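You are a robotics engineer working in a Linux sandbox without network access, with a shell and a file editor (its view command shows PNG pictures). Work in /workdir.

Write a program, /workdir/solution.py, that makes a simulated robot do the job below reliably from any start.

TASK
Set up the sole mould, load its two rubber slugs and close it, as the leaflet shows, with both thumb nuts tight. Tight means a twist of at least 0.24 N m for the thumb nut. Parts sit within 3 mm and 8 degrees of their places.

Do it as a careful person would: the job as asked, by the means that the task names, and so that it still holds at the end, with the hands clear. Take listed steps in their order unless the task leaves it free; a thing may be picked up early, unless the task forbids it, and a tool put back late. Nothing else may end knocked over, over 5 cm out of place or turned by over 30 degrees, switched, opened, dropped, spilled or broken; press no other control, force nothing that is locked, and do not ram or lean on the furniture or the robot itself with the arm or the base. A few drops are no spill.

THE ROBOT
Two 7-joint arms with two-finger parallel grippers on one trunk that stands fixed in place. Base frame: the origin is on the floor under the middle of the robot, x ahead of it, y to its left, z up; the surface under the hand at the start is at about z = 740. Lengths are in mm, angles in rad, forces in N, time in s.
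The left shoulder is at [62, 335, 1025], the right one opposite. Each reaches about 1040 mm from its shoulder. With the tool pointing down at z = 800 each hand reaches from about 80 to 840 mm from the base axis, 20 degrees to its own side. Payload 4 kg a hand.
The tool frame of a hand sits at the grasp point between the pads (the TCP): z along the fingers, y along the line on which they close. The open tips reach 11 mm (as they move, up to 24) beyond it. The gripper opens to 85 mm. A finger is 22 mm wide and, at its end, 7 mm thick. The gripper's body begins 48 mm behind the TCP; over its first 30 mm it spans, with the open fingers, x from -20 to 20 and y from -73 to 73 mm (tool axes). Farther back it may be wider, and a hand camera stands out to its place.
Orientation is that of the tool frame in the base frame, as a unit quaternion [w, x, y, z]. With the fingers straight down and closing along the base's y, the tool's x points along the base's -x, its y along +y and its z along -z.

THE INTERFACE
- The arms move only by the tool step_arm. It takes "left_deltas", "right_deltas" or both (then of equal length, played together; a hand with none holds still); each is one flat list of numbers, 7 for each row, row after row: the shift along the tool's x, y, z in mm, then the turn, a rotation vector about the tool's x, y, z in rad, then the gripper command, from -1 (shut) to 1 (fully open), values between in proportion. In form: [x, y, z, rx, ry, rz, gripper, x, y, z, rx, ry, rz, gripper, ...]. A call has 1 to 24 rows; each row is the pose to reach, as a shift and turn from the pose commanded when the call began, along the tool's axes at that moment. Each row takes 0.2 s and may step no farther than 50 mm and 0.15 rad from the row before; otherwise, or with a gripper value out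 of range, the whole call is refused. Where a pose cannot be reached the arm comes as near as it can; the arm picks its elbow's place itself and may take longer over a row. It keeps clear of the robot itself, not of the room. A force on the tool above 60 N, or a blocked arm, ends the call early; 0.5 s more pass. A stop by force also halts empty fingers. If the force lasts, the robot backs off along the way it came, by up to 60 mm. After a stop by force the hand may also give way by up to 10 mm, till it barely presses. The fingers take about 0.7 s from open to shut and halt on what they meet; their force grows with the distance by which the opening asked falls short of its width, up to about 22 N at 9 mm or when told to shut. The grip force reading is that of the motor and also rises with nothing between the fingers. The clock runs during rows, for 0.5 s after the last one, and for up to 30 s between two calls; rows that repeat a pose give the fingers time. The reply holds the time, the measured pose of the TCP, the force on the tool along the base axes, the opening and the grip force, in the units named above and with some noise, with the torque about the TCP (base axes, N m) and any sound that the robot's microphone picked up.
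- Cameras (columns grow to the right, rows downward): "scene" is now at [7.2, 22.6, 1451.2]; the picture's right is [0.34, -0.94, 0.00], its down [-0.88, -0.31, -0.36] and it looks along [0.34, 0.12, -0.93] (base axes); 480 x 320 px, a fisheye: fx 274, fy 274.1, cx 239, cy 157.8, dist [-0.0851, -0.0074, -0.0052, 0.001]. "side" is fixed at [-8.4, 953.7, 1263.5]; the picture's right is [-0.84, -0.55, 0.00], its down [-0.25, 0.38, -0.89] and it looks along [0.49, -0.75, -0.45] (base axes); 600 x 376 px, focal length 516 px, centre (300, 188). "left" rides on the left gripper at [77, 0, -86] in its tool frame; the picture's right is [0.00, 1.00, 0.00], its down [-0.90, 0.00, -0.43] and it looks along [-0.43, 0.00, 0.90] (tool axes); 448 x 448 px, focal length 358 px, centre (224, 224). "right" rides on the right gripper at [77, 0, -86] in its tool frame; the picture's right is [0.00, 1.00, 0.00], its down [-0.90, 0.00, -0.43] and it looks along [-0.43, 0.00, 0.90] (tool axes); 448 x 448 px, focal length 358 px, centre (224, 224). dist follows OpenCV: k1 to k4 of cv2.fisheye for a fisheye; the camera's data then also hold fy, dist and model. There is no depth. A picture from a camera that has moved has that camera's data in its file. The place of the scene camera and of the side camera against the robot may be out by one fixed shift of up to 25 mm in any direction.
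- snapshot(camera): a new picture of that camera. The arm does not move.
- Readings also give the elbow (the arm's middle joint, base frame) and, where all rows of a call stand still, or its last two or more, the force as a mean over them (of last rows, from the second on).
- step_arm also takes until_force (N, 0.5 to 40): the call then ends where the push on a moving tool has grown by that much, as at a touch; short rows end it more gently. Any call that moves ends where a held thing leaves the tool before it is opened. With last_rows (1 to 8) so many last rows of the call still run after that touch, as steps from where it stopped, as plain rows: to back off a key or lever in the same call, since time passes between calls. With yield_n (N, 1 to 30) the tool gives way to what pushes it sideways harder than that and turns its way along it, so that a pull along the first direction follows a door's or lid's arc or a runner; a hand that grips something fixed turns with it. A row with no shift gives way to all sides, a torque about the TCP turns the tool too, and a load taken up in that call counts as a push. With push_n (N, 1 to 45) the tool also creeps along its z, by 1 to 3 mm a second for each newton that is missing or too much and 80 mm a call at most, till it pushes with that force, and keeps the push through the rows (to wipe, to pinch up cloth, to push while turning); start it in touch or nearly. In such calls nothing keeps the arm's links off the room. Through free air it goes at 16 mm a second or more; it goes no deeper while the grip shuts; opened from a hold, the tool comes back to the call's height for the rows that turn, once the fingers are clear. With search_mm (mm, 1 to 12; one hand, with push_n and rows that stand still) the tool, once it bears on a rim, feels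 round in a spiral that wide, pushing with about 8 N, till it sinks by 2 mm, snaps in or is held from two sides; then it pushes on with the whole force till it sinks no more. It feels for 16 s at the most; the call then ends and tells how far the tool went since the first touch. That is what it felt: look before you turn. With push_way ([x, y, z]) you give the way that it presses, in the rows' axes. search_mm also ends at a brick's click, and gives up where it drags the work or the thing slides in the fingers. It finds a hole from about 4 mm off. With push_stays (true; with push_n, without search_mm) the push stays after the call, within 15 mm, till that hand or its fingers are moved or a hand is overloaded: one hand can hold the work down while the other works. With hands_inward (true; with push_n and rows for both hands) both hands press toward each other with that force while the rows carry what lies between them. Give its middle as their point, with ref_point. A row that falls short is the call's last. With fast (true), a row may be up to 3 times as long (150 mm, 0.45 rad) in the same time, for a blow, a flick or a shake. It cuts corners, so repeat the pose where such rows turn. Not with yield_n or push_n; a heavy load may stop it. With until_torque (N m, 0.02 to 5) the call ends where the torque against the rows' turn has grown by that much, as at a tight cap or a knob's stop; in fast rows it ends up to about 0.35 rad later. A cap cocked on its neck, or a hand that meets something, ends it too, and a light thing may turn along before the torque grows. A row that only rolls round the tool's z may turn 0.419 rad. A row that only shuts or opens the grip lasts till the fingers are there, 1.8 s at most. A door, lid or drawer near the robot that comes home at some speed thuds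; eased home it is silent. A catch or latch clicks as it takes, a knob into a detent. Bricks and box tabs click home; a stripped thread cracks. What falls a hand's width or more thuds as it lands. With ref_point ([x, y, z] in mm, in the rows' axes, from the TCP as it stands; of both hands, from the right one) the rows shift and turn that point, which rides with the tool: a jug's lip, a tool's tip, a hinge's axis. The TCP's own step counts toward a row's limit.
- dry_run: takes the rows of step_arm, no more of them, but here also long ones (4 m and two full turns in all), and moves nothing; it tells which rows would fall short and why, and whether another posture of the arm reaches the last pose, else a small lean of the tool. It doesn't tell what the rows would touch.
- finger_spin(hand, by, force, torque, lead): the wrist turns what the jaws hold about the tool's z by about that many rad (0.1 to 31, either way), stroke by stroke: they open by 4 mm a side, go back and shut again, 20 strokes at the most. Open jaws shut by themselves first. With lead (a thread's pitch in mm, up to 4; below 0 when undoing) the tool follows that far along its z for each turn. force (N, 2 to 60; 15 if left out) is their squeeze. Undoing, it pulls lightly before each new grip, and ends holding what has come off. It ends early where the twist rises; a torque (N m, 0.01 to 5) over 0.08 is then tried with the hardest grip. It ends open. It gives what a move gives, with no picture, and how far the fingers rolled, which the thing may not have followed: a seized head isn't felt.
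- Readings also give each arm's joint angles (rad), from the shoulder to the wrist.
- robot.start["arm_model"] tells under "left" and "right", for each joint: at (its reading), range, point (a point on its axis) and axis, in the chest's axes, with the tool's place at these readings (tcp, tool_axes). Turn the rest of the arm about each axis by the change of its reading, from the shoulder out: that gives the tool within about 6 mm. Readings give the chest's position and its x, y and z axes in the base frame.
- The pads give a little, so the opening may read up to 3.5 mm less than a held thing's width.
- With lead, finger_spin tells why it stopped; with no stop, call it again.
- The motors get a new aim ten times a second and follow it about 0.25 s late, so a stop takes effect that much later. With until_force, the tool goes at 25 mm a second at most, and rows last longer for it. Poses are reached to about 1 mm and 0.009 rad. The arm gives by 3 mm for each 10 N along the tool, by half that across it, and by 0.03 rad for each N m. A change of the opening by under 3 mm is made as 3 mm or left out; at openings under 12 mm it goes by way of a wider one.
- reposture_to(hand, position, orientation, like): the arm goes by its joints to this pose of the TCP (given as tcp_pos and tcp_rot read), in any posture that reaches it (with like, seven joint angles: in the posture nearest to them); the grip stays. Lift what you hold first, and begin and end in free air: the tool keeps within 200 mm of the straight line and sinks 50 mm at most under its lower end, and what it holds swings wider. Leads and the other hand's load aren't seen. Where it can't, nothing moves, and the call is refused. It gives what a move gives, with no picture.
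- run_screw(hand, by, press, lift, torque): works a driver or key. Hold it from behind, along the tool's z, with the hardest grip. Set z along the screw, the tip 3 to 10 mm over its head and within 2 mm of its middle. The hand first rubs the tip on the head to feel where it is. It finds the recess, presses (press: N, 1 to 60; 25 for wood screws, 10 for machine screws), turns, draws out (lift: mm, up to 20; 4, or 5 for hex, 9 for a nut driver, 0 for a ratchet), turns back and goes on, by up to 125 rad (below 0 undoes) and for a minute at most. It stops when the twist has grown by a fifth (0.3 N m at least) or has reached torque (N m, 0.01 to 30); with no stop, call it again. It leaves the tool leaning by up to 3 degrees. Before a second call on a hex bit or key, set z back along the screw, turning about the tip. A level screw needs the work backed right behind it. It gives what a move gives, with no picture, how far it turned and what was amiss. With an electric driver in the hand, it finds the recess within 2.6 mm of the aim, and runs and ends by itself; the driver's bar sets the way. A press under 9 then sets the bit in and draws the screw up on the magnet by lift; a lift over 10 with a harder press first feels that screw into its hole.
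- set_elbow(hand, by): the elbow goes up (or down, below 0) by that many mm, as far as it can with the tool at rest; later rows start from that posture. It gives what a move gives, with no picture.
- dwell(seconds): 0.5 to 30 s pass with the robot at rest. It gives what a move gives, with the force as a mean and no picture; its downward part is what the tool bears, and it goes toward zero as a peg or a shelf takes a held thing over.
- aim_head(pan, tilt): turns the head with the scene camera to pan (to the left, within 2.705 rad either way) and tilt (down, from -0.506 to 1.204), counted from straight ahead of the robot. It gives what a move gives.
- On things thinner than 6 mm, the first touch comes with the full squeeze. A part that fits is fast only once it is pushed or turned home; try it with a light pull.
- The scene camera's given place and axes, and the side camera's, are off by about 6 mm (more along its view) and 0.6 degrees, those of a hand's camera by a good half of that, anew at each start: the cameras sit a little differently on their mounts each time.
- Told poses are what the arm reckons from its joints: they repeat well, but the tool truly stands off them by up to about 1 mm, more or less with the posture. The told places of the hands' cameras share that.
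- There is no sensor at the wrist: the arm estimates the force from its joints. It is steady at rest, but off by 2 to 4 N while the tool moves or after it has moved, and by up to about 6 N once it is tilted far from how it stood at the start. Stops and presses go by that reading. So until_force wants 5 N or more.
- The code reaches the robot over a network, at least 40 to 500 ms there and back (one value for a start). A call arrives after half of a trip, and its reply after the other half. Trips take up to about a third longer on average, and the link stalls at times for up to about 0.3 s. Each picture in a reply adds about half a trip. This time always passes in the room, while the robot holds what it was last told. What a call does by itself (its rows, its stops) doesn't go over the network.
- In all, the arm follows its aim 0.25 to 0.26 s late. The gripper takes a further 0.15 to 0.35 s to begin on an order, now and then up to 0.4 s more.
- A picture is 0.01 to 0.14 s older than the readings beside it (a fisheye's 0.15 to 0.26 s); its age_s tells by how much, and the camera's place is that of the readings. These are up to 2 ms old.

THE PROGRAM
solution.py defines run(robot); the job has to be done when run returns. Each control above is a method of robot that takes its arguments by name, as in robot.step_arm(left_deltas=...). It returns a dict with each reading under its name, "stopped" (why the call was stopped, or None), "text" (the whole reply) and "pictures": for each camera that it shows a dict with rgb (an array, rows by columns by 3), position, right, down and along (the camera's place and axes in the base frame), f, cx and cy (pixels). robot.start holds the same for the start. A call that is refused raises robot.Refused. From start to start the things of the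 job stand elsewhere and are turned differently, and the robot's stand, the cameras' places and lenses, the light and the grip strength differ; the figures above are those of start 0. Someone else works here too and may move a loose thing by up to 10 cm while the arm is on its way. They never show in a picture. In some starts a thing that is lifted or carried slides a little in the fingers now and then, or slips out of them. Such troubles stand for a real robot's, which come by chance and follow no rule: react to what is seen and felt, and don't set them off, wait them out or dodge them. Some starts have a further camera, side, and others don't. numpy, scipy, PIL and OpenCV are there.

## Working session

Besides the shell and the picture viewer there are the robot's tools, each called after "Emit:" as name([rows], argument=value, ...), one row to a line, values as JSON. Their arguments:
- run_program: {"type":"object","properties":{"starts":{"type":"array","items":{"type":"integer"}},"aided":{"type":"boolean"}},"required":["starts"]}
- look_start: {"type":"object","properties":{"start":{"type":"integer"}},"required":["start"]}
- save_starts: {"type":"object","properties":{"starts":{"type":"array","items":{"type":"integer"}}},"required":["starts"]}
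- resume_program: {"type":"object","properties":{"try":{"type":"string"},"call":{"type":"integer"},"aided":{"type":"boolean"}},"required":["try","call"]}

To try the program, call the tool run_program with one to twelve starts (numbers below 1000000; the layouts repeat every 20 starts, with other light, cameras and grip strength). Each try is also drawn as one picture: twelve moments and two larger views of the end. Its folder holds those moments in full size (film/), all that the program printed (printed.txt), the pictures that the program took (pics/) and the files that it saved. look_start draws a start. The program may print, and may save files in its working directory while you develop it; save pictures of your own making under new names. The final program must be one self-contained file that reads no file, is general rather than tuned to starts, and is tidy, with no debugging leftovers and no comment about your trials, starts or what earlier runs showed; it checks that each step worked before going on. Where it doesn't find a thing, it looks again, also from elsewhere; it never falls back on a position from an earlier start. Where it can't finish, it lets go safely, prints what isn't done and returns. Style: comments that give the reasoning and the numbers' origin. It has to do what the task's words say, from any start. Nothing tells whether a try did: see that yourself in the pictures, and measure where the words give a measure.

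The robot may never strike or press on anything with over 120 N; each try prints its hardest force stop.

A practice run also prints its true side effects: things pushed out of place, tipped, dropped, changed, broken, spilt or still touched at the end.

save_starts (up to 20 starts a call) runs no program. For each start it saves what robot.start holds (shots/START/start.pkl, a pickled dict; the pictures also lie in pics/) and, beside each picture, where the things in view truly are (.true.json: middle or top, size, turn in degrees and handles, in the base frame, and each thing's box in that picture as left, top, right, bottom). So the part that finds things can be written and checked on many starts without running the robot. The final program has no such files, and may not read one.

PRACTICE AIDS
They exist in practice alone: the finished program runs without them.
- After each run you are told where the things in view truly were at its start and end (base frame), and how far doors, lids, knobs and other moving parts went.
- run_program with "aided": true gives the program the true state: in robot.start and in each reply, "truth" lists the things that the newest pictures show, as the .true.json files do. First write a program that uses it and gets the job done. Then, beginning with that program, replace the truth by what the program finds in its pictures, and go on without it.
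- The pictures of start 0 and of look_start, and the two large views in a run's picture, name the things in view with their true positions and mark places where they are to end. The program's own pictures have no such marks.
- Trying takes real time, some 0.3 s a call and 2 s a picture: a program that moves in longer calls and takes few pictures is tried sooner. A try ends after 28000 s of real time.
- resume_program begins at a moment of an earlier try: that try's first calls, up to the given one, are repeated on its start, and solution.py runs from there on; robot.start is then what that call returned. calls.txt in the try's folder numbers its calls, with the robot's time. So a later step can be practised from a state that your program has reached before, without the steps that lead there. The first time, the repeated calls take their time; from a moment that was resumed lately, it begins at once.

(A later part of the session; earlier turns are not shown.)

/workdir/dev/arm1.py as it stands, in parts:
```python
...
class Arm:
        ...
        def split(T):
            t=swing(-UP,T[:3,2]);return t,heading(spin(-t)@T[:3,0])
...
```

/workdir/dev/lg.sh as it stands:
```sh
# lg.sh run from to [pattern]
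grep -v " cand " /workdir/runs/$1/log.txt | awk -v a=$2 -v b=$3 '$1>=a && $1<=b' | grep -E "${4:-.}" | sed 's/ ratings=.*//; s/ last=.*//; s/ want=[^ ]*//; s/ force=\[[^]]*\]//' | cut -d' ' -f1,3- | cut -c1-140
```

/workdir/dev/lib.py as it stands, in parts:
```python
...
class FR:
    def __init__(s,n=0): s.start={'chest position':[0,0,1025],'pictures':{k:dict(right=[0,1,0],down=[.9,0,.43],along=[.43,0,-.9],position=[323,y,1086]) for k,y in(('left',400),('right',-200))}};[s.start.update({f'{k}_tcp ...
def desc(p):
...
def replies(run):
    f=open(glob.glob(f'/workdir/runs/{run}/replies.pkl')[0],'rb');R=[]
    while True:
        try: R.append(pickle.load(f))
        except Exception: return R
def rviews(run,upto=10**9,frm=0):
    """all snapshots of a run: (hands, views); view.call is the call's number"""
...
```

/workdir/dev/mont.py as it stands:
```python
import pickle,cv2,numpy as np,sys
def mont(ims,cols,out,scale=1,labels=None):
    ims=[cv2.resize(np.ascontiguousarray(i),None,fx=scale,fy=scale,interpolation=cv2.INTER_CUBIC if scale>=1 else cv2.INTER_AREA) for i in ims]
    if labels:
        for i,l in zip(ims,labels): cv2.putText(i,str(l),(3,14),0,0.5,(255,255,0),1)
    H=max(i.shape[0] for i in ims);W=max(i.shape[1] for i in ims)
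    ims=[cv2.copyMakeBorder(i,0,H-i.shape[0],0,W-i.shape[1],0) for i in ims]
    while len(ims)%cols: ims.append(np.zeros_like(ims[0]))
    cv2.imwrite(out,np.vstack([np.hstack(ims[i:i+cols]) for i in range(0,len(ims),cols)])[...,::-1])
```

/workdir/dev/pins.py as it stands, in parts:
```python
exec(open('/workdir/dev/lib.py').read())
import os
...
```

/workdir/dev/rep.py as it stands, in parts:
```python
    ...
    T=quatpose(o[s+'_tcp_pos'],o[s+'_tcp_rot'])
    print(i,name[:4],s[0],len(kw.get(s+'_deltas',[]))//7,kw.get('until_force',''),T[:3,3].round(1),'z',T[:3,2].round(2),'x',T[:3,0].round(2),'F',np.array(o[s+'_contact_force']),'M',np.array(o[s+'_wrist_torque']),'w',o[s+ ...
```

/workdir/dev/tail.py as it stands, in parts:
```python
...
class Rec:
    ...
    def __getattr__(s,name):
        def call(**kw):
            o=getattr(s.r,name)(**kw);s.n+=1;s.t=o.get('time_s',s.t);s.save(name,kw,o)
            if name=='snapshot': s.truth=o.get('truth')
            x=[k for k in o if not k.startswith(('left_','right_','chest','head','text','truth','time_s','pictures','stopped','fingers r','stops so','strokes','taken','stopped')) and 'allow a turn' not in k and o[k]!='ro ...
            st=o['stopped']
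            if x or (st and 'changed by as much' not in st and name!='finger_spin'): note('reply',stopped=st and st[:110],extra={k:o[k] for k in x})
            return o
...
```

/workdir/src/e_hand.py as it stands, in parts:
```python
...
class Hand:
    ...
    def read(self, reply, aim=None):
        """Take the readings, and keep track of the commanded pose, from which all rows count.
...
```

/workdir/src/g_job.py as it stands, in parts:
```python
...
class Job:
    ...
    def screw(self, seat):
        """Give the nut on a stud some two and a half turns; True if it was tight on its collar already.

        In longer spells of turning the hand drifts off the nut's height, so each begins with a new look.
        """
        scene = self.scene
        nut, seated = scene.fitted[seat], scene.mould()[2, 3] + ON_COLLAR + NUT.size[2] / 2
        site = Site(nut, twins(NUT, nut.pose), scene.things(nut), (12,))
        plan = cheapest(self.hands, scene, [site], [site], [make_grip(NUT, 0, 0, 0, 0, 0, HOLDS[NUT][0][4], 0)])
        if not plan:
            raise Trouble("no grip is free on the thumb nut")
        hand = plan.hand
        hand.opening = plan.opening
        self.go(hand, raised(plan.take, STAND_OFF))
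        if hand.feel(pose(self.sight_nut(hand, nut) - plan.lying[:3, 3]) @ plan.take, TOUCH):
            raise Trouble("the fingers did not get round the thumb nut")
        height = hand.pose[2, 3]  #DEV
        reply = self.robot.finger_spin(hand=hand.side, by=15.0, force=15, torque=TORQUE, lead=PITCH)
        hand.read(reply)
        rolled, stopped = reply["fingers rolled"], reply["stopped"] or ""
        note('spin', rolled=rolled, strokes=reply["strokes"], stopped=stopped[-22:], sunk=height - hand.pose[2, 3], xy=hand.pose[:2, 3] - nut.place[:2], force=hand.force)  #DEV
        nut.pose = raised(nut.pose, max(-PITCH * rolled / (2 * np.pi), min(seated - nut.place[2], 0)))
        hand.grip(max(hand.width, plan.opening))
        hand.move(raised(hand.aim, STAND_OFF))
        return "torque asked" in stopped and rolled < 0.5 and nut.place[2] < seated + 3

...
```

```bash
cd /workdir; cat > dev/t62.py <<'E'
exec(open('/workdir/dev/lib.py').read())
R=replies(sys.argv[1])
for i,(n,kw,o) in enumerate(R):
    if n=='finger_spin':
        h=kw['hand'];print(i,h,o['fingers rolled'],o['strokes'],(o['stopped'] or '')[:110],o[h+'_tcp_pos'],o[h+'_wrist_torque'],o[h+'_contact_force'],round(o['time_s']-R[i-1][2]['time_s']),{k:o[k] for k in o if k.startswith(('stops so','taken','stopped')) and k!='stopped'})
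for n,kw,o in R[::-1]:
    if o.get('truth'):
        for t in o['truth']:
            if any(k in t['name'] for k in('nut','lid','collar','base')): print({k:v for k,v in t.items() if k not in('box','handles','size')})
        break
E
python3 dev/t62.py 023_start225 | cut -c1-260; grep -E "^[0-9]+ [0-9]+s nut" runs/023_start225/log.txt | cut -c1-150 | head -24
```

```text
741 left 14.992 6  [439.5, 175.6, 839.2] [0.01, -0.28, 0.11] [-1.2, 0.4, -1.6] 66 {}
748 left 14.992 6  [440.0, -36.3, 839.1] [0.18, -0.04, -0.02] [-0.3, 0.0, -0.7] 64 {}
755 left 14.992 6  [440.5, 175.9, 835.9] [0.22, -0.06, 0.06] [-0.7, -1.8, -1.4] 64 {}
762 left 13.963 5  [439.6, -36.5, 834.3] [0.23, -0.29, 0.09] [-1.2, -0.3, -1.0] 62 {}
770 left 9.233 5 the twist at the wrist rose to the torque asked for [439.6, 175.8, 833.3] [0.27, 0.08, 0.19] [0.3, -1.1, 0.3] 46 {}
777 left 6.754 7 it turns too hard, or the strokes slip, at about 0.31 N m [439.3, -35.0, 833.9] [0.24, -0.38, 0.14] [-2.0, -1.4, -1.8] 54 {}
783 left 6.772 8  [440.4, 176.7, 833.1] [-0.02, 0.02, 0.01] [-0.1, 0.5, -0.7] 62 {}
790 left 0.297 2 the twist at the wrist rose to the torque asked for [438.8, -36.5, 833.7] [0.28, -0.35, 0.06] [-1.2, -0.7, -1.4] 13 {}
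796 left 2.531 4 the twist at the wrist rose to the torque asked for [439.9, 175.2, 833.3] [0.34, -0.21, 0.31] [-0.5, -1.8, -0.6] 29 {}
802 left 5.62 5 the twist at the wrist rose to the torque asked for [439.5, -36.3, 833.4] [0.14, -0.24, 0.12] [-0.9, -0.3, -0.6] 47 {}
808 left 4.939 4 the twist at the wrist rose to the torque asked for [439.6, 175.8, 833.1] [0.13, -0.27, 0.15] [-1.7, -0.1, -1.2] 33 {}
815 left 5.079 7  [440.2, -37.2, 833.1] [0.02, -0.08, 0.07] [0.1, 0.0, -0.6] 61 {}
821 left 12.741 7  [440.5, 174.9, 833.1] [0.2, -0.14, 0.12] [-0.7, -0.4, -1.7] 66 {}
832 right 7.889 8 the twist at the wrist rose to the torque asked for [439.9, -35.6, 833.2] [0.05, -0.05, 0.07] [-0.5, 1.3, 0.6] 63 {}
839 left 6.597 6 the twist at the wrist rose to the torque asked for [440.3, 176.3, 833.2] [0.32, -0.23, 0.06] [-1.1, -1.3, -3.4] 44 {}
847 left 2.077 5 the twist at the wrist rose to the torque asked for [439.5, -36.2, 833.3] [0.12, -0.16, 0.14] [-1.1, -0.5, -0.4] 38 {}
853 left 3.578 4 the twist at the wrist rose to the torque asked for [438.9, 176.0, 832.1] [0.25, 0.06, 0.08] [0.4, -1.1, 0.0] 30 {}
859 left 0.035 2 the twist at the wrist rose to the torque asked for [439.3, -36.2, 833.4] [0.35, 0.01, 0.05] [0.1, -1.9, 0.5] 13 {}
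865 left 3.351 4 the twist at the wrist rose to the torque asked for [439.4, 176.4, 832.2] [0.19, -0.19, 0.1] [-0.8, -0.3, 0.0] 29 {}
871 left 3.211 7 the twist at the wrist rose to the torque asked for [439.3, -36.6, 833.2] [0.31, -0.21, 0.03] [-0.5, -0.6, -0.8] 50 {}
878 left 5.271 9  [439.9, 181.0, 833.1] [0.43, -0.08, 0.06] [-0.6, -1.1, -1.1] 60 {}
889 right 4.538 5 the twist at the wrist rose to the torque asked for [440.1, -36.0, 832.7] [0.08, 0.06, -0.02] [0.7, 1.1, 0.2] 37 {}
900 left 6.667 10 the twist at the wrist rose to the torque asked for [439.5, 175.8, 833.0] [0.42, -0.09, 0.1] [-1.0, -1.5, -0.9] 73 {}
906 left 9.721 9  [439.8, -36.3, 833.1] [0.39, -0.24, 0.09] [-1.8, -2.0, -2.2] 80 {}
{'name': 'mould lid', 'centre': [440.0, 70.0, 812.0], 'yaw': -90.0, 'tilt': 0, 'foot_top_z': [790.0, 834.0]}
739 1670s nut thumb nut s0.90 off=[0.36 0.33 0.59] z=54.1 lid=[[[440.0 70.0 812.0] 0]]
746 1748s nut thumb nut s0.88 off=[0.11 -0.19 0.5] z=54.0 lid=[[[440.0 70.0 812.0] 0]]
753 1827s nut thumb nut s0.79 off=[0.33 -0.01 -0.07] z=50.4 lid=[[[440.0 70.0 812.0] 0]]
760 1904s nut thumb nut s0.82 off=[-0.3 -0.08 -0.03] z=50.4 lid=[[[440.0 70.0 812.0] 0]]
768 1987s nut thumb nut s0.87 off=[0.03 0.37 0.51] z=47.4 lid=[[[440.0 70.0 812.0] 0]]
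775 2044s nut thumb nut s0.80 off=[0.71 -0.45 1.2] z=48.3 lid=[[[440.0 70.0 813.0] 1]]
781 2109s nut thumb nut s0.90 off=[0.02 -0.06 -0.27] z=44.9 lid=[[[440.0 70.0 812.0] 0]]
788 2183s nut thumb nut s0.87 off=[-0.35 -0.47 -0.77] z=45.9 lid=[[[440.0 70.0 812.0] 0]]
794 2207s nut thumb nut s0.78 off=[0.03 -0.27 0.79] z=44.8 lid=[[[440.0 70.0 812.0] 0]]
800 2247s nut thumb nut s0.82 off=[0.45 -0.75 -0.03] z=45.8 lid=[[[440.0 70.0 812.0] 0]]
806 2305s nut thumb nut s0.83 off=[0.43 0.28 0.93] z=45.1 lid=[[[440.0 70.0 812.0] 0]]
813 2350s nut thumb nut s0.85 off=[-0.13 -0.44 0.98] z=45.4 lid=[[[440.0 70.0 812.0] 0]]
819 2421s nut thumb nut s0.79 off=[0.31 0.04 0.62] z=44.6 lid=[[[440.0 70.0 812.0] 0]]
830 2516s nut thumb nut s0.88 off=[0.82 0.49 0.09] z=44.3 lid=[[[440.0 70.0 812.0] 0]]
837 2596s nut thumb nut s0.83 off=[-0.04 0.72 1.2] z=45.2 lid=[[[440.0 70.0 812.0] 0]]
845 2655s nut thumb nut s0.86 off=[-0.4 -0.4 1.7] z=45.7 lid=[[[440.0 70.0 812.0] 0]]
851 2703s nut thumb nut s0.90 off=[-0.04 -0.12 0.26] z=44.3 lid=[[[440.0 70.0 812.0] 0]]
857 2743s nut thumb nut s0.84 off=[0.2 -0.49 0.53] z=45.7 lid=[[[440.0 70.0 812.0] 0]]
863 2767s nut thumb nut s0.83 off=[-0.24 0.08 0.47] z=44.5 lid=[[[440.0 70.0 812.0] 0]]
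869 2806s nut thumb nut s0.83 off=[0.37 -0.45 0.02] z=45.7 lid=[[[440.0 70.0 812.0] 0]]
876 2868s nut thumb nut s0.79 off=[-0.04 -0.13 0.84] z=44.8 lid=[[[440.0 70.0 812.0] 0]]
887 2957s nut thumb nut s0.86 off=[0.64 0.57 -0.53] z=44.4 lid=[[[440.0 70.0 812.0] 0]]
898 3017s nut thumb nut s0.84 off=[0.15 0.67 1.7] z=45.7 lid=[[[440.0 70.0 812.0] 0]]
904 3101s nut thumb nut s0.87 off=[0.6 0.11 1.3] z=45.3 lid=[[[440.0 70.0 812.0] 0]]
```

```bash
cd /workdir; for r in runs/01[5-7]_start* runs/023_start*; do echo -n "$(basename $r): "; grep " spin " $r/log.txt | sed 's/.*rolled=\([^ ]*\) strokes=\([0-9]*\) stopped=\(.*\) sunk.*/\1\/\2\3/; s/o the torque asked for/T/; s/lip, at about /S/' | tr '\n' ' ' | cut -c1-220; echo; done | grep '/' 
```

```text
015_start40: 16.2/6None 6.8/4None 15.5/6None 12.6/5None 10.7/6the twist at the wrist rose tT 0.04/2the twist at the wrist rose tT 12.8/7the twist at the wrist rose tT 0.02/2the twist at the wrist rose tT 0.02/2the twist at the wrist 
015_start43: 14.3/6None 8.7/4None 17.1/6None 12.6/5None 9.3/5the twist at the wrist rose tT 0.04/2the twist at the wrist rose tT 11.9/8the twist at the wrist rose tT 0.21/2the twist at the wrist rose tT 0.04/2the twist at the wrist r
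016_start62: 14.8/6None 12.6/5None 3.6/3None 15.7/6None 12.6/5None 10.1/6the twist at the wrist rose tT 0.02/2the twist at the wrist rose tT 7.1/5the twist at the wrist rose tT 0.02/2the twist at the wrist rose tT 0.04/2the twist at 
016_start66: 17.5/6None 12.6/5None 0.98/1None 
016_start67: 16.8/6None 12.6/5None 1.7/2None 14.8/6None 12.6/5None 11.0/6the twist at the wrist rose tT 0.02/2the twist at the wrist rose tT 6.7/5the twist at the wrist rose tT 0.04/2the twist at the wrist rose tT 0.04/2the twist at 
016_start71: 15.0/6None 12.6/5None 3.4/3None 15.7/6None 12.6/5None 10.1/6the twist at the wrist rose tT 0.63/2the grip shut on nothing 0/0the jaws are shut, and hold nothing 0/0the jaws are shut, and hold nothing 0/0the jaws are shut
016_start73: 15.4/6None 12.6/5None 3.1/3None 
016_start74: 17.8/6None 12.6/5None 0.63/1None 14.7/6None 12.6/5None 11.0/6the twist at the wrist rose tT 0.02/2the twist at the wrist rose tT 6.8/5the twist at the wrist rose tT 0.04/2the twist at the wrist rose tT 0.02/2the twist at
016_start75: 18.0/6None 12.9/5None 0.1/1None 14.8/6None 12.6/5None 11.0/6the twist at the wrist rose tT 0.02/2the twist at the wrist rose tT 6.8/5the twist at the wrist rose tT 0.02/2the twist at the wrist rose tT 0.31/2the twist at 
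016_start76: 14.7/6None 12.6/5None 3.8/3None 15.5/6None 12.6/5None 10.1/6the twist at the wrist rose tT 0.02/2the twist at the wrist rose tT 7.2/6the twist at the wrist rose tT 0.04/2the twist at the wrist rose tT 0.04/2the twist at 
016_start78: 15.7/6None 12.6/5None 2.7/3None 
017_start83: 15.0/6 15.0/6 15.0/6 15.0/6 7.9/4T 7.9/5T 0/2T 0.04/2T 
017_start84: 15.0/6 15.0/6 15.0/6 15.0/6 7.9/4T 7.9/5T 0.38/2T 0.02/2T 
017_start86: 15.0/6 15.0/6 15.0/6 15.0/6 7.9/4T 7.5/5T 0.04/2T 0.04/2T 
017_start88: 15.0/6 14.1/6 15.0/6 15.0/6 8.5/6T 9.0/6T 0.02/2T 4.1/4T 2.3/6T 0.04/2T 0.04/2T 
017_start89: 15.0/6 14.8/6 15.0/6 15.0/6 8.1/5T 8.0/5T 0/2T 0.02/2T 
017_start90: 15.0/6 14.5/6 15.0/6 15.0/6 8.3/5T 7.6/7T 0.02/2T 0.02/2T 
017_start91: 15.0/6 15.0/6 15.0/6 15.0/6 7.5/5T 8.2/5T 0.37/2T 0.04/2T 
017_start92: 15.0/6 14.7/6 15.0/6 15.0/6 8.3/5T 8.3/5T 0.02/2T 0.38/2T 
017_start98: 15.0/6 15.0/6 15.0/6 15.0/6 8.0/5T 7.7/5T 0.26/2T 0.02/2T 
023_start222: 15.0/6 15.0/6 15.0/6 15.0/6 8.3/5T 8.1/6T 0.02/2T 0.3/2T 
023_start224: 15.0/6 15.0/6 15.0/6 15.0/6 7.9/4T 7.1/4T 0.37/2T 0.04/2T 
023_start225: 15.0/6 15.0/6 15.0/6 14.0/5 9.2/5T 6.8/7S0.31 N m 6.8/8 0.3/2T 2.5/4T 5.6/5T 4.9/4T 5.1/7 12.7/7 7.9/8T 6.6/6T 2.1/5T 3.6/4T 0.04/2T 3.4/4T 3.2/7T 5.3/9 4.5/5T 6.7/10T 9.7/9 
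023_start228: 14.8/6 15.0/6 15.0/6 15.0/6 8.6/5T 8.1/6T 0.02/2T 0.02/2T 
```

```bash
cd /workdir; sh dev/lg.sh 023_start227 0 9999 "INJECT|TROUBLE|measure core|plan.*core|grasp core|END" | tail -n +8 | head -75
```

```text
196 grasp core pin s1.00 tru[-1.5 0.07 0.36]t0 short=0.63 width=9.9
215 plan right core pin c2.8 p0 o16 seat[539.0 150.0]
217 measure core pin s0.80 [570.0 -216.2 761.3] t0 tru[-0.01 -0.22 0.26]t0 joint=0.82 moved=[-0.05 -0.55 0.03]
217 plan right core pin c2.5 p0 o16 seat[539.0 150.0]
220 grasp core pin s1.00 tru[-0.01 -0.22 0.26]t0 short=0.99 width=9.9
222 INJECT what=core pin at=[547.3 50.2 873.3] k=10 of=17
225 TROUBLE text=the core pin left the fingers
242 measure core pin s0.83 [545.1 104.5 776.3] t0 tru[0.11 -0.46 0.35]t0 joint=0.84 moved=[-0.26 0.02 -0]
249 plan left core pin c2.2 p0 o16 seat[539.0 237.0]
252 measure core pin s0.77 [544.2 104.6 776.4] t0 tru[-0.79 -0.41 0.36]t0 joint=0.77 moved=[-0.9 0.05 0.01]
252 plan left core pin c1.8 p0 o16 seat[539.0 237.0]
254 grasp core pin s1.00 tru[-0.79 -0.41 0.36]t0 short=6.7 width=26.5
256 TROUBLE text=the fingers did not get round the core pin
265 plan left core pin c2.1 p0 o16 seat[539.0 150.0]
267 measure core pin s0.72 [544.5 105.9 777.1] t4 tru[-0.48 0.87 1.1]t0 joint=0.72 moved=[0.31 1.3 0.72]
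267 plan left core pin c2.5 p0 o16 seat[539.0 150.0]
269 measure core pin s0.77 [544.6 105.8 777.3] t4 tru[-0.37 0.77 1.3]t0 joint=0.77 moved=[0.11 -0.1 0.24]
269 plan left core pin c2.6 p0 o16 seat[539.0 150.0]
271 measure core pin s0.77 [544.6 106.0 777.4] t4 tru[-0.39 1.0 1.4]t0 joint=0.79 moved=[-0.02 0.26 0.05]
271 plan left core pin c2.3 p0 o16 seat[539.0 150.0]
273 grasp core pin s1.00 tru[-0.39 1.0 1.4]t0 short=6.4 width=25.8
275 TROUBLE text=the fingers did not get round the core pin
282 plan left core pin c2.5 p0 o16 seat[539.0 150.0]
284 measure core pin s0.84 [543.6 105.2 776.3] t0 tru[-1.4 0.19 0.34]t0 joint=0.87 moved=[-0.98 -0.85 -1.0]
284 plan left core pin c1.8 p0 o16 seat[539.0 150.0]
286 grasp core pin s1.00 tru[-1.4 0.19 0.34]t0 short=6.8 width=25.8
288 TROUBLE text=the fingers did not get round the core pin
295 plan left core pin c4.5 p26 o16 seat[539.0 150.0]
297 measure core pin s0.59 [545.7 105.1 778.1] t4 tru[0.72 0.06 2.1]t0 joint=0.67 moved=[2.1 -0.12 1.8]
297 plan left core pin c3.5 p0 o16 seat[539.0 150.0]
299 measure core pin s0.69 [545.1 105.2 778.3] t3 tru[0.09 0.24 2.3]t0 joint=0.69 moved=[-0.63 0.18 0.18]
299 plan left core pin c3.2 p0 o16 seat[539.0 150.0]
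301 grasp core pin s1.00 tru[0.09 0.24 2.3]t0 short=5.1 width=25.5
303 TROUBLE text=the fingers did not get round the core pin
310 plan left core pin c4.0 p14 o16 seat[539.0 150.0]
312 measure core pin s0.76 [544.8 106.0 776.4] t0 tru[-0.19 0.96 0.36]t0 joint=0.76 moved=[-0.28 0.72 -2.0]
312 plan left core pin c3.8 p26 o16 seat[539.0 150.0]
315 measure core pin s0.72 [544.7 106.2 777.2] t3 tru[-0.28 1.2 1.2]t0 joint=0.72 moved=[-0.09 0.21 0.84]
315 plan left core pin c3.0 p14 o16 seat[539.0 150.0]
318 measure core pin s0.59 [545.1 106.0 777.2] t4 tru[0.09 0.99 1.2]t0 joint=0.68 moved=[0.36 -0.19 -0.03]
318 plan right core pin c4.5 p26 o16 seat[539.0 150.0]
325 measure core pin s0.66 [544.4 105.6 777.3] t3 tru[-0.58 0.63 1.3]t0 joint=0.66 moved=[-0.67 -0.35 0.13]
325 TROUBLE text=the core pin is hard to make out
335 plan right core pin c3.2 p14 o16 seat[539.0 150.0]
337 measure core pin s0.71 [545.1 104.5 776.3] t0 tru[0.07 -0.48 0.35]t0 joint=0.75 moved=[0.65 -1.1 -0.95]
337 plan left core pin c3.4 p14 o16 seat[539.0 237.0]
343 measure core pin s0.69 [544.8 104.6 776.3] t0 tru[-0.25 -0.4 0.34]t0 joint=0.73 moved=[-0.32 0.08 -0]
343 plan left core pin c3.8 p26 o16 seat[539.0 150.0]
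346 measure core pin s0.62 [544.8 104.5 776.3] t0 tru[-0.2 -0.46 0.35]t0 joint=0.7 moved=[0.05 -0.07 0.01]
346 plan left core pin c4.5 p26 o16 seat[539.0 150.0]
348 grasp core pin s1.00 tru[-0.2 -0.46 0.35]t0 short=3.0 width=25.5
350 TROUBLE text=the fingers did not get round the core pin
357 plan left core pin c4.8 p0 o16 seat[539.0 150.0]
359 measure core pin s0.78 [544.3 105.7 776.4] t0 tru[-0.69 0.7 0.35]t0 joint=0.78 moved=[-0.5 1.2 0]
359 plan left core pin c3.7 p26 o16 seat[539.0 150.0]
361 measure core pin s0.16 [545.2 105.5 777.6] t3 tru[0.16 0.46 1.6]t0 joint=0.73 moved=[0.85 -0.24 1.2]
361 TROUBLE text=the core pin is not where it was
376 measure core pin s0.83 [544.5 105.3 776.4] t0 tru[-0.49 0.26 0.36]t0 joint=0.85 moved=[0.33 -0.68 0]
378 END real=796.2 cpu=59.6
```

```bash
cd /workdir; cat src/f_plan.py
```

```text
# ----------------------------------------------------------------------------
# Which hand takes which part, how, and where to
# ----------------------------------------------------------------------------
class Seat:
    """A place in the mould. A part first meets its pins, or a hole that wide, at the height entry above it."""

    def __init__(self, shape, x, y, z, entry, hole=0):
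        self.shape, self.entry, self.hole = shape, entry, hole
        self.pose = shift(x, y, z) @ pose(shape.origin)


# The leaflet's steps. The insert goes first while there is room for the fingers
# on both its sides. The halves are held apart by their play on the pins, or the
# second catches on the first. A nut comes to rest on the start of the thread.
STEPS = [
    [Seat(INSERT, 0, 0, 0, 7)], [Seat(HEEL, 0, 0, 0, 7)], [Seat(TOE, 0, 0, 0, 7)],
    [Seat(CORE_PIN, x, y, 0, 10, 11) for x, y in CORE_HOLES],
    [Seat(SLUG, x, y, 10, 0) for x, y in ((-43.5, 0), (43.5, 0))],
    [Seat(GUIDE_PIN, x, y, -16, 16, 10.4) for x, y in GUIDE_HOLES],
    [Seat(SILVER, 0, 0.8, 0, 42)], [Seat(RED, 0, -0.8, 0, 42)],
    [Seat(LID, 0, 0, 26, 34)],
    [Seat(COLLAR, x, y, 34, 26) for x, y in STUDS],
    [Seat(NUT, x, y, 53.5, 6.5) for x, y in STUDS],
]
ON_COLLAR = 44  # the height of a nut that is screwed home

# Where the middle between the fingertips may go (x, y, z as drawn), the heading
# of the pads, the part's width there, and a cost. The tips stay 2 mm or more
# above whatever is beside the part in the mould.
HOLDS = {
    INSERT: [(0, 0, 2, 90, 23.8, 0), (0, 9, 2, 90, 23.8, 0.8), (0, -9, 2, 90, 23.8, 0.8), (0, -0.3, 2, 0, 54, 2.5)],
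    HEEL: [(-42, -0.1, 2, 0, 47.6, 0), (-45, 0, 2, 90, 65, 2.5)],
    TOE: [(38, 0.1, 2, 0, 59.1, 0), (45, 3, 2, 90, 65, 2.5)],
    SILVER: [(0, 39.8, 13, 0, 26.5, 0), (-20, 38.6, 13, 0, 27, 1.5)],
    RED: [(0, -40.2, 13, 0, 25.3, 0), (-20, -39.2, 13, 0, 25.5, 1.5), (20, -41, 13, 0, 22.5, 1.5)],
    LID: [(0, 0, 26, 0, 16.1, 0)],
    CORE_PIN: [(0, 0, 12.5, 0, 9.9, 0), (0, 0, 16, 0, 9.9, 1), (5, 0, 12.5, 0, 9.9, 1), (-5, 0, 12.5, 0, 9.9, 1)],
    GUIDE_PIN: [(0, 0, 32, 0, 9.9, 0), (0, 0, 43, 0, 9.9, 1)],
    SLUG: [(0, 0, 2.5, 0, 26, 0), (5, 0, 2.5, 0, 26, 1), (-5, 0, 2.5, 0, 26, 1)],
    COLLAR: [(0, 0, 2, 0, 23.3, 0), (5, 0, 2, 0, 23.3, 1), (-5, 0, 2, 0, 23.3, 1)],
    NUT: [(0, 0, 4, 0, 31.3, 0), (0, 0, 10.5, 0, 31.3, 1.5)],
}
PAD = 11.0  # half a finger's width


class Grip:
    """A way to hold a thing: the tool's pose in the thing's own axes."""

    def __init__(self, tool, width, cost=0.0):
        self.tool, self.width, self.cost = tool, width, cost


def make_grip(shape, x, y, z, yaw, pitch, width, cost):
    """A pitch leans the hand about the line on which it closes."""
    tips = pose(-shape.origin) @ shift(x, y, z) @ turn(z=yaw) @ turn(y=pitch) @ DOWN
    return Grip(tips @ shift(z=-tip(width)), width, cost)


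def top_grips(shape):
    return [make_grip(shape, x, y, z + PAD * np.sin(np.radians(abs(pitch))), yaw + back, pitch, width, cost + abs(pitch) / 15)
            for x, y, z, yaw, width, cost in HOLDS[shape] for pitch in (0, -14, 14, -26, 26)
            for back in ((0, 180) if shape.repeats else (0,))]


def side_grips(shape):
    """For a round thing on its side. To stand it up, the hand leans one way in taking it and
    the other way in setting it down; the pads' corners have to clear the table both times."""
    width, length, found = HOLDS[shape][0][4], shape.size[2], []
    sunk = 16 * (shape is GUIDE_PIN)  # what goes into the base
    for pitch, side in itertools.product((35, 45, 55, 90, 125, 135), (-1, 1)):
        sin, cos = np.sin(np.radians(pitch)), abs(np.cos(np.radians(pitch)))
        beyond = min(width / 2 - 1.2 - PAD * cos, 4 * sin)
        z = length / 2 + np.sign(90 - pitch) * max(sunk + 1.5 + PAD * sin - length / 2, -6 * cos)
        for slide in (0, -10, 10, -18, 18) if sunk else (0, -5, 5) if pitch == 90 else (0,):
            found.append(make_grip(shape, -side * beyond, 0, z + slide, 0, side * pitch, width, 3 + abs(slide) / 10))
    # Where it has rolled against something or into a channel, only its ends are free. The pads
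    # may then be off its middle and askew, as long as they still get on to both end faces.
    deepest = min(width / 2 - 1.2, 6)
    for beyond, aside, skew in itertools.product((deepest, 2, 0.5, -0.6), (0, -4, 4, -7, 7, -9.5, 9.5),
                                                 (0, -10, 10, -18, 18) if sunk else (0,)):
        if abs(aside) + 0.4 * abs(skew) < 11.5:
            ends = make_grip(shape, -beyond, 0, length / 2, 0, 90, length, 0).tool
            cost = 4 + aside ** 2 / 30 + skew ** 2 / 150 + (deepest - beyond) ** 2 / 5
            found += [Grip(ends @ turn(z=way + skew) @ shift(x=aside), length, cost)
                      for way in ((-90, 90) if shape is NUT else (90,))]
    return found


def edge_grips(shape):
    """In the same way a plate is turned over, by two quarter turns with a rest on its edge between them."""
    _, y, _, _, width, _ = next(hold for hold in HOLDS[shape] if hold[3] == 0)
    found = []
    for pitch, side, back in itertools.product((35, 45, 55), (-1, 1), (0, 180)):
        sin, cos = np.sin(np.radians(pitch)), np.cos(np.radians(pitch))
        x = PLATES[shape][0] - side * min(PAD * cos, shape.size[0] / 2 - 1.7 - PAD * cos)
        found.append(make_grip(shape, x, y, 1.3 + PAD * sin, back, -side * pitch if back else side * pitch, width, 4))
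    from_below = [Grip(np.diag([1, 1, -1, 1]) @ grip.tool @ np.diag([1, -1, 1, 1]), grip.width, grip.cost)
                  for grip in found + top_grips(shape)]
    return found + from_below


def twins(shape, T):
    """The poses in which a thing looks as it does in T."""
    if shape.repeats:
        return np.array([T @ turn(z=angle) for angle in range(0, 360, shape.repeats)])
    if 2 < lean(T) < 178:
        T = T @ turn(z=heading(T[2]))  # begin where the fingers close along a level line
    ends = (np.eye(4), UPSIDE_DOWN) if shape is not NUT else (np.eye(4),)
    return np.array([T @ end @ turn(z=angle) for end in ends for angle in range(0, 360, 15)])


def backed_off(tools, distance):
    """Tool poses moved as steeply upwards as the pads can slide along what is between them."""
    closing = tools[..., :3, 1]
    out = tools.copy()
    out[..., :3, 3] += distance * unit(UP - closing * closing[..., 2:])
    return out


class Site:
    """Where a thing is to be taken or left, in any of some poses, with the fingers wider by any of spares."""

    def __init__(self, what, poses, others, spares, cost=0.0, balked=()):
        self.what, self.poses, self.spares, self.balked = what, poses, spares, balked
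        self.costs = np.full(len(poses), cost)
        self.relief = Relief(others, around(poses[0, :3, 3], 130), 1.5)

    def room(self, tools, width):
        """By how much each tool pose may be out before a finger hits something, and the opening for it."""
        best, opening = np.full(len(tools), -1.0), np.zeros(len(tools))
        way = np.vstack([backed_off(tools, distance) for distance in (0, 15, 35)])
        for spare in self.spares:
            alive = finger_room(self.relief, tools, width, 0) > 0.3
            for margin in (0, 1.5, 3, 4.5, 7.5):
                alive &= (finger_room(self.relief, way, width + spare, margin) > 0.3).reshape(3, -1).all(0)
                better = alive & (min(margin, spare / 2) > best)
                best[better], opening[better] = min(margin, spare / 2), width + spare
        return best, opening

    def stances(self, hands, grip, relief):
        """For this grip in each of the poses: the opening, and the cost for each hand (infinite if it won't do)."""
        openings, costs = np.zeros(len(self.poses)), np.full((len(hands), len(self.poses)), np.inf)
        some = np.flatnonzero(self.poses[:, 2, :3] @ grip.tool[:3, 2] < -0.5)
        if len(some):
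            tools = self.poses[some] @ grip.tool
            strains = np.array([np.maximum(hand.strain(tools), hand.strain(raised(tools, 70))) for hand in hands])
            usable = (strains < 1).any(0) & (relief.headroom(tools, BODY, 6) > 5)
            some, tools, strains = some[usable], tools[usable], strains[:, usable]
        if len(some):
            margin, openings[some] = self.room(tools, grip.width)
            cost = self.costs[some] + 5 / (1 + np.maximum(margin, 0)) + 3 * abs(tools[:, 2, 1]) + 1.5 * strains ** 2
            for T in self.balked:
                cost += 3 * ((tools[:, :3, 2] @ T[:3, 2] > 0.96) & (abs(tools[:, :3, 1] @ T[:3, 1]) > 0.9))
            costs[:, some] = np.where((strains < 1) & (margin >= 0), cost, np.inf)
        return openings, costs


class Plan:
    def __init__(self, cost, hand, grip, thing, lying, opening, seat, goal):
        self.cost, self.hand, self.grip, self.thing, self.opening, self.seat = cost, hand, grip, thing, opening, seat
        self.lying, self.goal = lying, goal  # the thing's pose before and after
        self.take, self.leave = lying @ grip.tool, goal @ grip.tool


def cheapest(hands, scene, sources, targets, choice):
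    """The best plan to bring one of the sources to one of the targets by a choice of grips, or None."""
    relief, plans = Relief(scene.things()), []
    for grip in sorted(choice, key=lambda grip: grip.cost):
        if len(plans) > 8 and grip.cost + 1.5 > min(plan.cost for plan in plans):
            break
        takes = [(site, *site.stances(hands, grip, relief)) for site in sources]
        takes = [take for take in takes if np.isfinite(take[-1]).any()]
        leaves = [(site, *site.stances(hands, grip, relief)) for site in targets if takes]
        for (source, openings, first), (target, _, second) in itertools.product(takes, leaves):
            tools, ends = source.poses @ grip.tool, target.poses @ grip.tool
            for hand, taking, leaving in zip(hands, first, second):
                if np.isfinite(taking.min() + leaving.min()):
                    # Small turns and short ways are preferred, so a hand keeps to the plan that it has begun.
                    costs = (grip.cost + taking + norm(tools[:, :3, 3] - hand.pose[:3, 3]) / 1500
                             + np.minimum(angle_between(tools[:, :3, 0], hand.pose[:3, 0]), 30) / 100)[:, None] + leaving
                    costs += angle_between(tools[:, None, :3, 0], ends[:, :3, 0]) / 300
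                    a, b = np.unravel_index(costs.argmin(), costs.shape)
                    plans.append(Plan(costs[a, b], hand, grip, source.what, source.poses[a], openings[a],
                                      target.what, target.poses[b]))
    for plan in sorted(plans, key=lambda plan: plan.cost)[:20]:
        load = Thing(plan.thing.shape, inv(plan.grip.tool))
        if plan.hand.route(plan.take, raised(plan.leave, 45), Relief(scene.things(plan.thing)), load, plan.grip.width):
            return plan
    return None


def free_sites(hands, scene, thing, rest):
    """Some level, empty places within easy reach of both hands, for a thing to wait in the given attitude."""
    others, shape = scene.things(thing), thing.shape
    relief, mould = Relief(others), scene.mould()
    lowest = cv2.erode(relief.height, relief.disc(6))
    spots = relief.grid[::6, ::6].reshape(-1, 2)
    spots = spots[scene.on_table(spots, shape.radius + 25)]
    reach = np.array([norm(spots - hand.shoulder[:2]) for hand in hands])
    awkward = (np.maximum(reach - 560, 0).sum(0) + 2 * np.maximum(370 - reach, 0).sum(0)) / 100
    sites = []
    for yaw in (0, 90, -90, 180) if shape.repeats else (0,):
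        poses = np.tile(mould @ turn(z=yaw) @ rest, (len(spots), 1, 1))
        level = relief.under(spots)
        poses[:, :3, 3] = np.c_[spots, level + shape.depth(rest)]
        points = shape.edges[::3, :3] @ poses[:, :3, :3].transpose(0, 2, 1) + poses[:, None, :3, 3]
        even = (level < TABLE + 10) & (lowest[relief.cells(points)].min(1) > level - 1)
        crowded = [relief.under(points, margin).max(1) > level + 1 for margin in (12, 24, 39, 60)]
        costs = np.where(even & ~crowded[0], awkward + np.dot((1.5, 0.7, 0.3), crowded[1:]), np.inf)
        costs += abs(yaw) / 90 + norm(spots - thing.place[:2]) / 600 + 0.2 * RANDOM.random(len(spots))
        for _ in range(4):
            i = costs.argmin()
            if np.isfinite(costs[i]):
                turns = [twins(shape, pose(poses[i, :3, 3], spin(angle * UP) @ poses[i, :3, :3]))
                         for angle in (range(0, 360, 45) if on_side(rest) else (0,))]
                sites.append(Site(None, np.vstack(turns), others, (8,), costs[i]))
                costs[norm(spots - spots[i]) < 90] = np.inf
    return sites


def shun_dead_ends(hands, scene, sites, targets, choice):
    """Make those poses of the sites dear from which no grip leads on to a target."""
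    relief, onward = Relief(scene.things()), [np.zeros(len(site.poses), bool) for site in sites]
    for grip in choice:
        able = np.any([np.isfinite(target.stances(hands, grip, relief)[1]).any(1) for target in targets], axis=0)
        for site, good in zip(sites if able.any() else (), onward):
            good |= np.isfinite(site.stances(hands, grip, relief)[1][able]).any(0)
    for site, good in zip(sites, onward):
        site.costs += 8 * ~good


def make_plan(hands, scene, things, seats):
    """Straight into a seat if one grip serves both ends; else to a place from which the next try is easier."""
    shape = things[0].shape
    every = top_grips(shape) + (edge_grips(shape) if shape in PLATES else [] if shape.repeats else side_grips(shape))
    # A slanting grip is too rough for a seat, but a guide pin is too slim to be stood on the table.
    exact, stages = (every, rests(shape)[1:]) if shape is GUIDE_PIN else (top_grips(shape), rests(shape))
    sources = [Site(thing, twins(shape, thing.pose), scene.things(thing), (16, 10, 6), 0.0, thing.balked) for thing in things]
    others = [thing for thing in scene.things() if thing not in things]
    places = [Site(seat, twins(shape, scene.mould() @ seat.pose), others, (7,)) for seat in seats]
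    plan = seats and cheapest(hands, scene, sources, places, exact)
    for source in sources:
        targets, choice = places, exact
        for rest in stages:
            if not plan and (rest is stages[0] or lean(rest) < lean(source.what.pose) + 40):
                sites = free_sites(hands, scene, source.what, rest)
                shun_dead_ends(hands, scene, sites, targets, choice)
                plan, targets, choice = cheapest(hands, scene, [source], sites, every), sites, every
    return plan
```

```bash
cd /workdir; sh dev/lg.sh 023_start230 0 9999 "INJECT|TROUBLE|END" | head -20; echo; sh dev/lg.sh 023_start233 0 9999 "INJECT|TROUBLE|END" | head -20;  echo; sh dev/lg.sh 023_start231 0 9999 "INJECT|TROUBLE|END" | head -12; echo; sh dev/lg.sh 023_start220 0 9999 "INJECT|TROUBLE|END" | head -12; cat dev/tdisc.py; cat dev/t59.py
```

```text
224 INJECT what=slug at=[385.5 75.2 807.2] k=3 of=13
227 TROUBLE text=the slug left the fingers
360 TROUBLE text=the guide pin left the fingers
401 INJECT what=silver half at=[437.2 459.7 818.3] k=6 of=32
404 TROUBLE text=the silver half left the fingers
445 INJECT what=red half at=[380.6 332.0 845.2] k=5 of=12
448 TROUBLE text=the red half left the fingers
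686 TROUBLE text=a red half is nowhere to be seen
938 TROUBLE text=a red half is nowhere to be seen
1193 END real=2901.3 cpu=128.5

152 INJECT what=core pin at=[542.2 16.4 874.9] k=12 of=17
155 TROUBLE text=the core pin left the fingers
285 INJECT what=slug at=[442.0 23.6 806.7] k=4 of=11
288 TROUBLE text=the slug left the fingers
446 INJECT what=silver half at=[510.2 286.5 875.3] k=5 of=15
449 TROUBLE text=the silver half left the fingers
496 INJECT what=red half at=[352.6 177.7 819.3] k=3 of=12
499 TROUBLE text=the red half left the fingers
549 INJECT what=lid at=[561.8 193.9 888.2] k=9 of=16
552 TROUBLE text=the lid left the fingers
760 TROUBLE text=a lid is nowhere to be seen
1006 TROUBLE text=a lid is nowhere to be seen
1257 END real=2744.4 cpu=126.0

235 INJECT what=slug at=[441.9 136.0 813.9] k=5 of=11
238 TROUBLE text=the slug left the fingers
374 INJECT what=silver half at=[477.9 454.7 845.8] k=2 of=15
377 TROUBLE text=the silver half left the fingers
436 TROUBLE text=no grip is free on the slug
444 TROUBLE text=no grip is free on the slug
456 TROUBLE text=no grip is free on the slug
464 TROUBLE text=no grip is free on the slug
472 TROUBLE text=no grip is free on the slug
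480 TROUBLE text=no grip is free on the slug
488 TROUBLE text=no grip is free on the slug
500 TROUBLE text=no grip is free on the slug

88 TROUBLE text=the heel plate is not where it was
356 INJECT what=silver half at=[495.7 312.5 874.1] k=9 of=15
359 TROUBLE text=the silver half left the fingers
378 TROUBLE text=no grip is free on the silver half
391 INJECT what=lid at=[489.6 301.1 883.2] k=10 of=27
394 TROUBLE text=the lid left the fingers
399 TROUBLE text=the mould's base is not in sight
403 TROUBLE text=the mould's base is not in sight
407 TROUBLE text=the mould's base is not in sight
411 TROUBLE text=the mould's base is not in sight
415 TROUBLE text=the mould's base is not in sight
419 TROUBLE text=the mould's base is not in sight
exec(open('/workdir/dev/lib.py').read())
WANT={LID:1,SILVER:1,RED:1,TOE:1,HEEL:1,INSERT:1,NUT:2,SLUG:2,COLLAR:2,CORE_PIN:4}
for run in sys.argv[1:]:
    N=notes(run);S=[x for x in N if x.tag=='survey']
    if not S: continue
    n=S[0];H,V=rviews(run,n.call)
    for k,(c,g) in zip(('left','right'),n.cal): H[k].camera=c;H[k].gains=g
    T=[t for v in V for t in v.truth or []]
    sc=n.scene;sc.loose=sc.racked_pins();sc.discover(V,[s for s in PARTS if s is not GUIDE_PIN]);o=''
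    for s,k in WANT.items():
        L=sc.kind(s);tr=[t['centre'] for t in T if NM.get(t['name']) is s]
        bad=[t for t in L if tr and s not in(NUT,COLLAR) and norm(np.array(tr)-t.place).min()>8]
        if len(L)!=k or bad or min(t.score for t in L)<0.62: o+=f' | {s.name} '+' '.join(f"{t.score:.2f}{'!' if t in bad else ''}({t.place[0]:.0f},{t.place[1]:.0f},t{lean(t.pose):.0f})" for t in L)
    print(run,o,flush=True)
exec(open('/workdir/dev/lib.py').read())
# the scene at a note, and the plan for the thing measured there
def case(run,call):
    N=notes(run);n=[x for x in N if x.call==call and x.tag=='measure'][-1];sc=n.scene
    seats=[s for st in STEPS for s in st];F={}
    for t in sc.fitted.values():
        s=min((s for s in seats if s.shape is t.shape),key=lambda s:norm((sc.mould()@s.pose)[:3,3]-t.place));F[s]=t
    sc.fitted=F;t=min(sc.kind(n.thing.shape),key=lambda t:norm(t.place-n.thing.place));t.pose=n.thing.pose
    return sc,t,[s for s in seats if s.shape is t.shape and s not in F]
CASES=[(200,291),(203,332),(218,380),(201,328),(206,343),(209,419),(212,347),(218,437)]
if __name__=='__main__' and 'case_only' not in globals():
  r=FR();H=[Hand(r,s) for s in('left','right')]
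  for s,c in CASES:
    sc,t,seats=case(f'022_start{s}',c);t0=time.time();p=make_plan(H,sc,[t],seats);o=f'{s} {c} {p and desc(p)} {time.time()-t0:.1f}s '
    if p: o+=f'z{p.take[:3,2].round(2)} w{p.grip.width:.0f} in-hand{inv(p.grip.tool)[:3,3].round()}'
    print(o)
```

```bash
cd /workdir; cat > dev/pics.py <<'E'
exec(open('/workdir/dev/lib.py').read())
# pics.py run from n : the first n snapshots from a call on
ims=[];lab=[]
for a in sys.argv[1:]:
    run,frm,n=a.split(':');H,V=rviews(run,int(frm)+60,int(frm))
    for v in V[:int(n)]: ims.append(cv2.resize(v.image,(330,330)));lab.append(f'{run[-3:]} {v.call}')
mont(ims,min(4,len(ims)),'/workdir/dev/o.png',labels=lab)
E
python3 dev/pics.py 023_start230:448:4 023_start233:552:4 023_start220:359:2 023_start220:394:2
```

```text
(no output)
```

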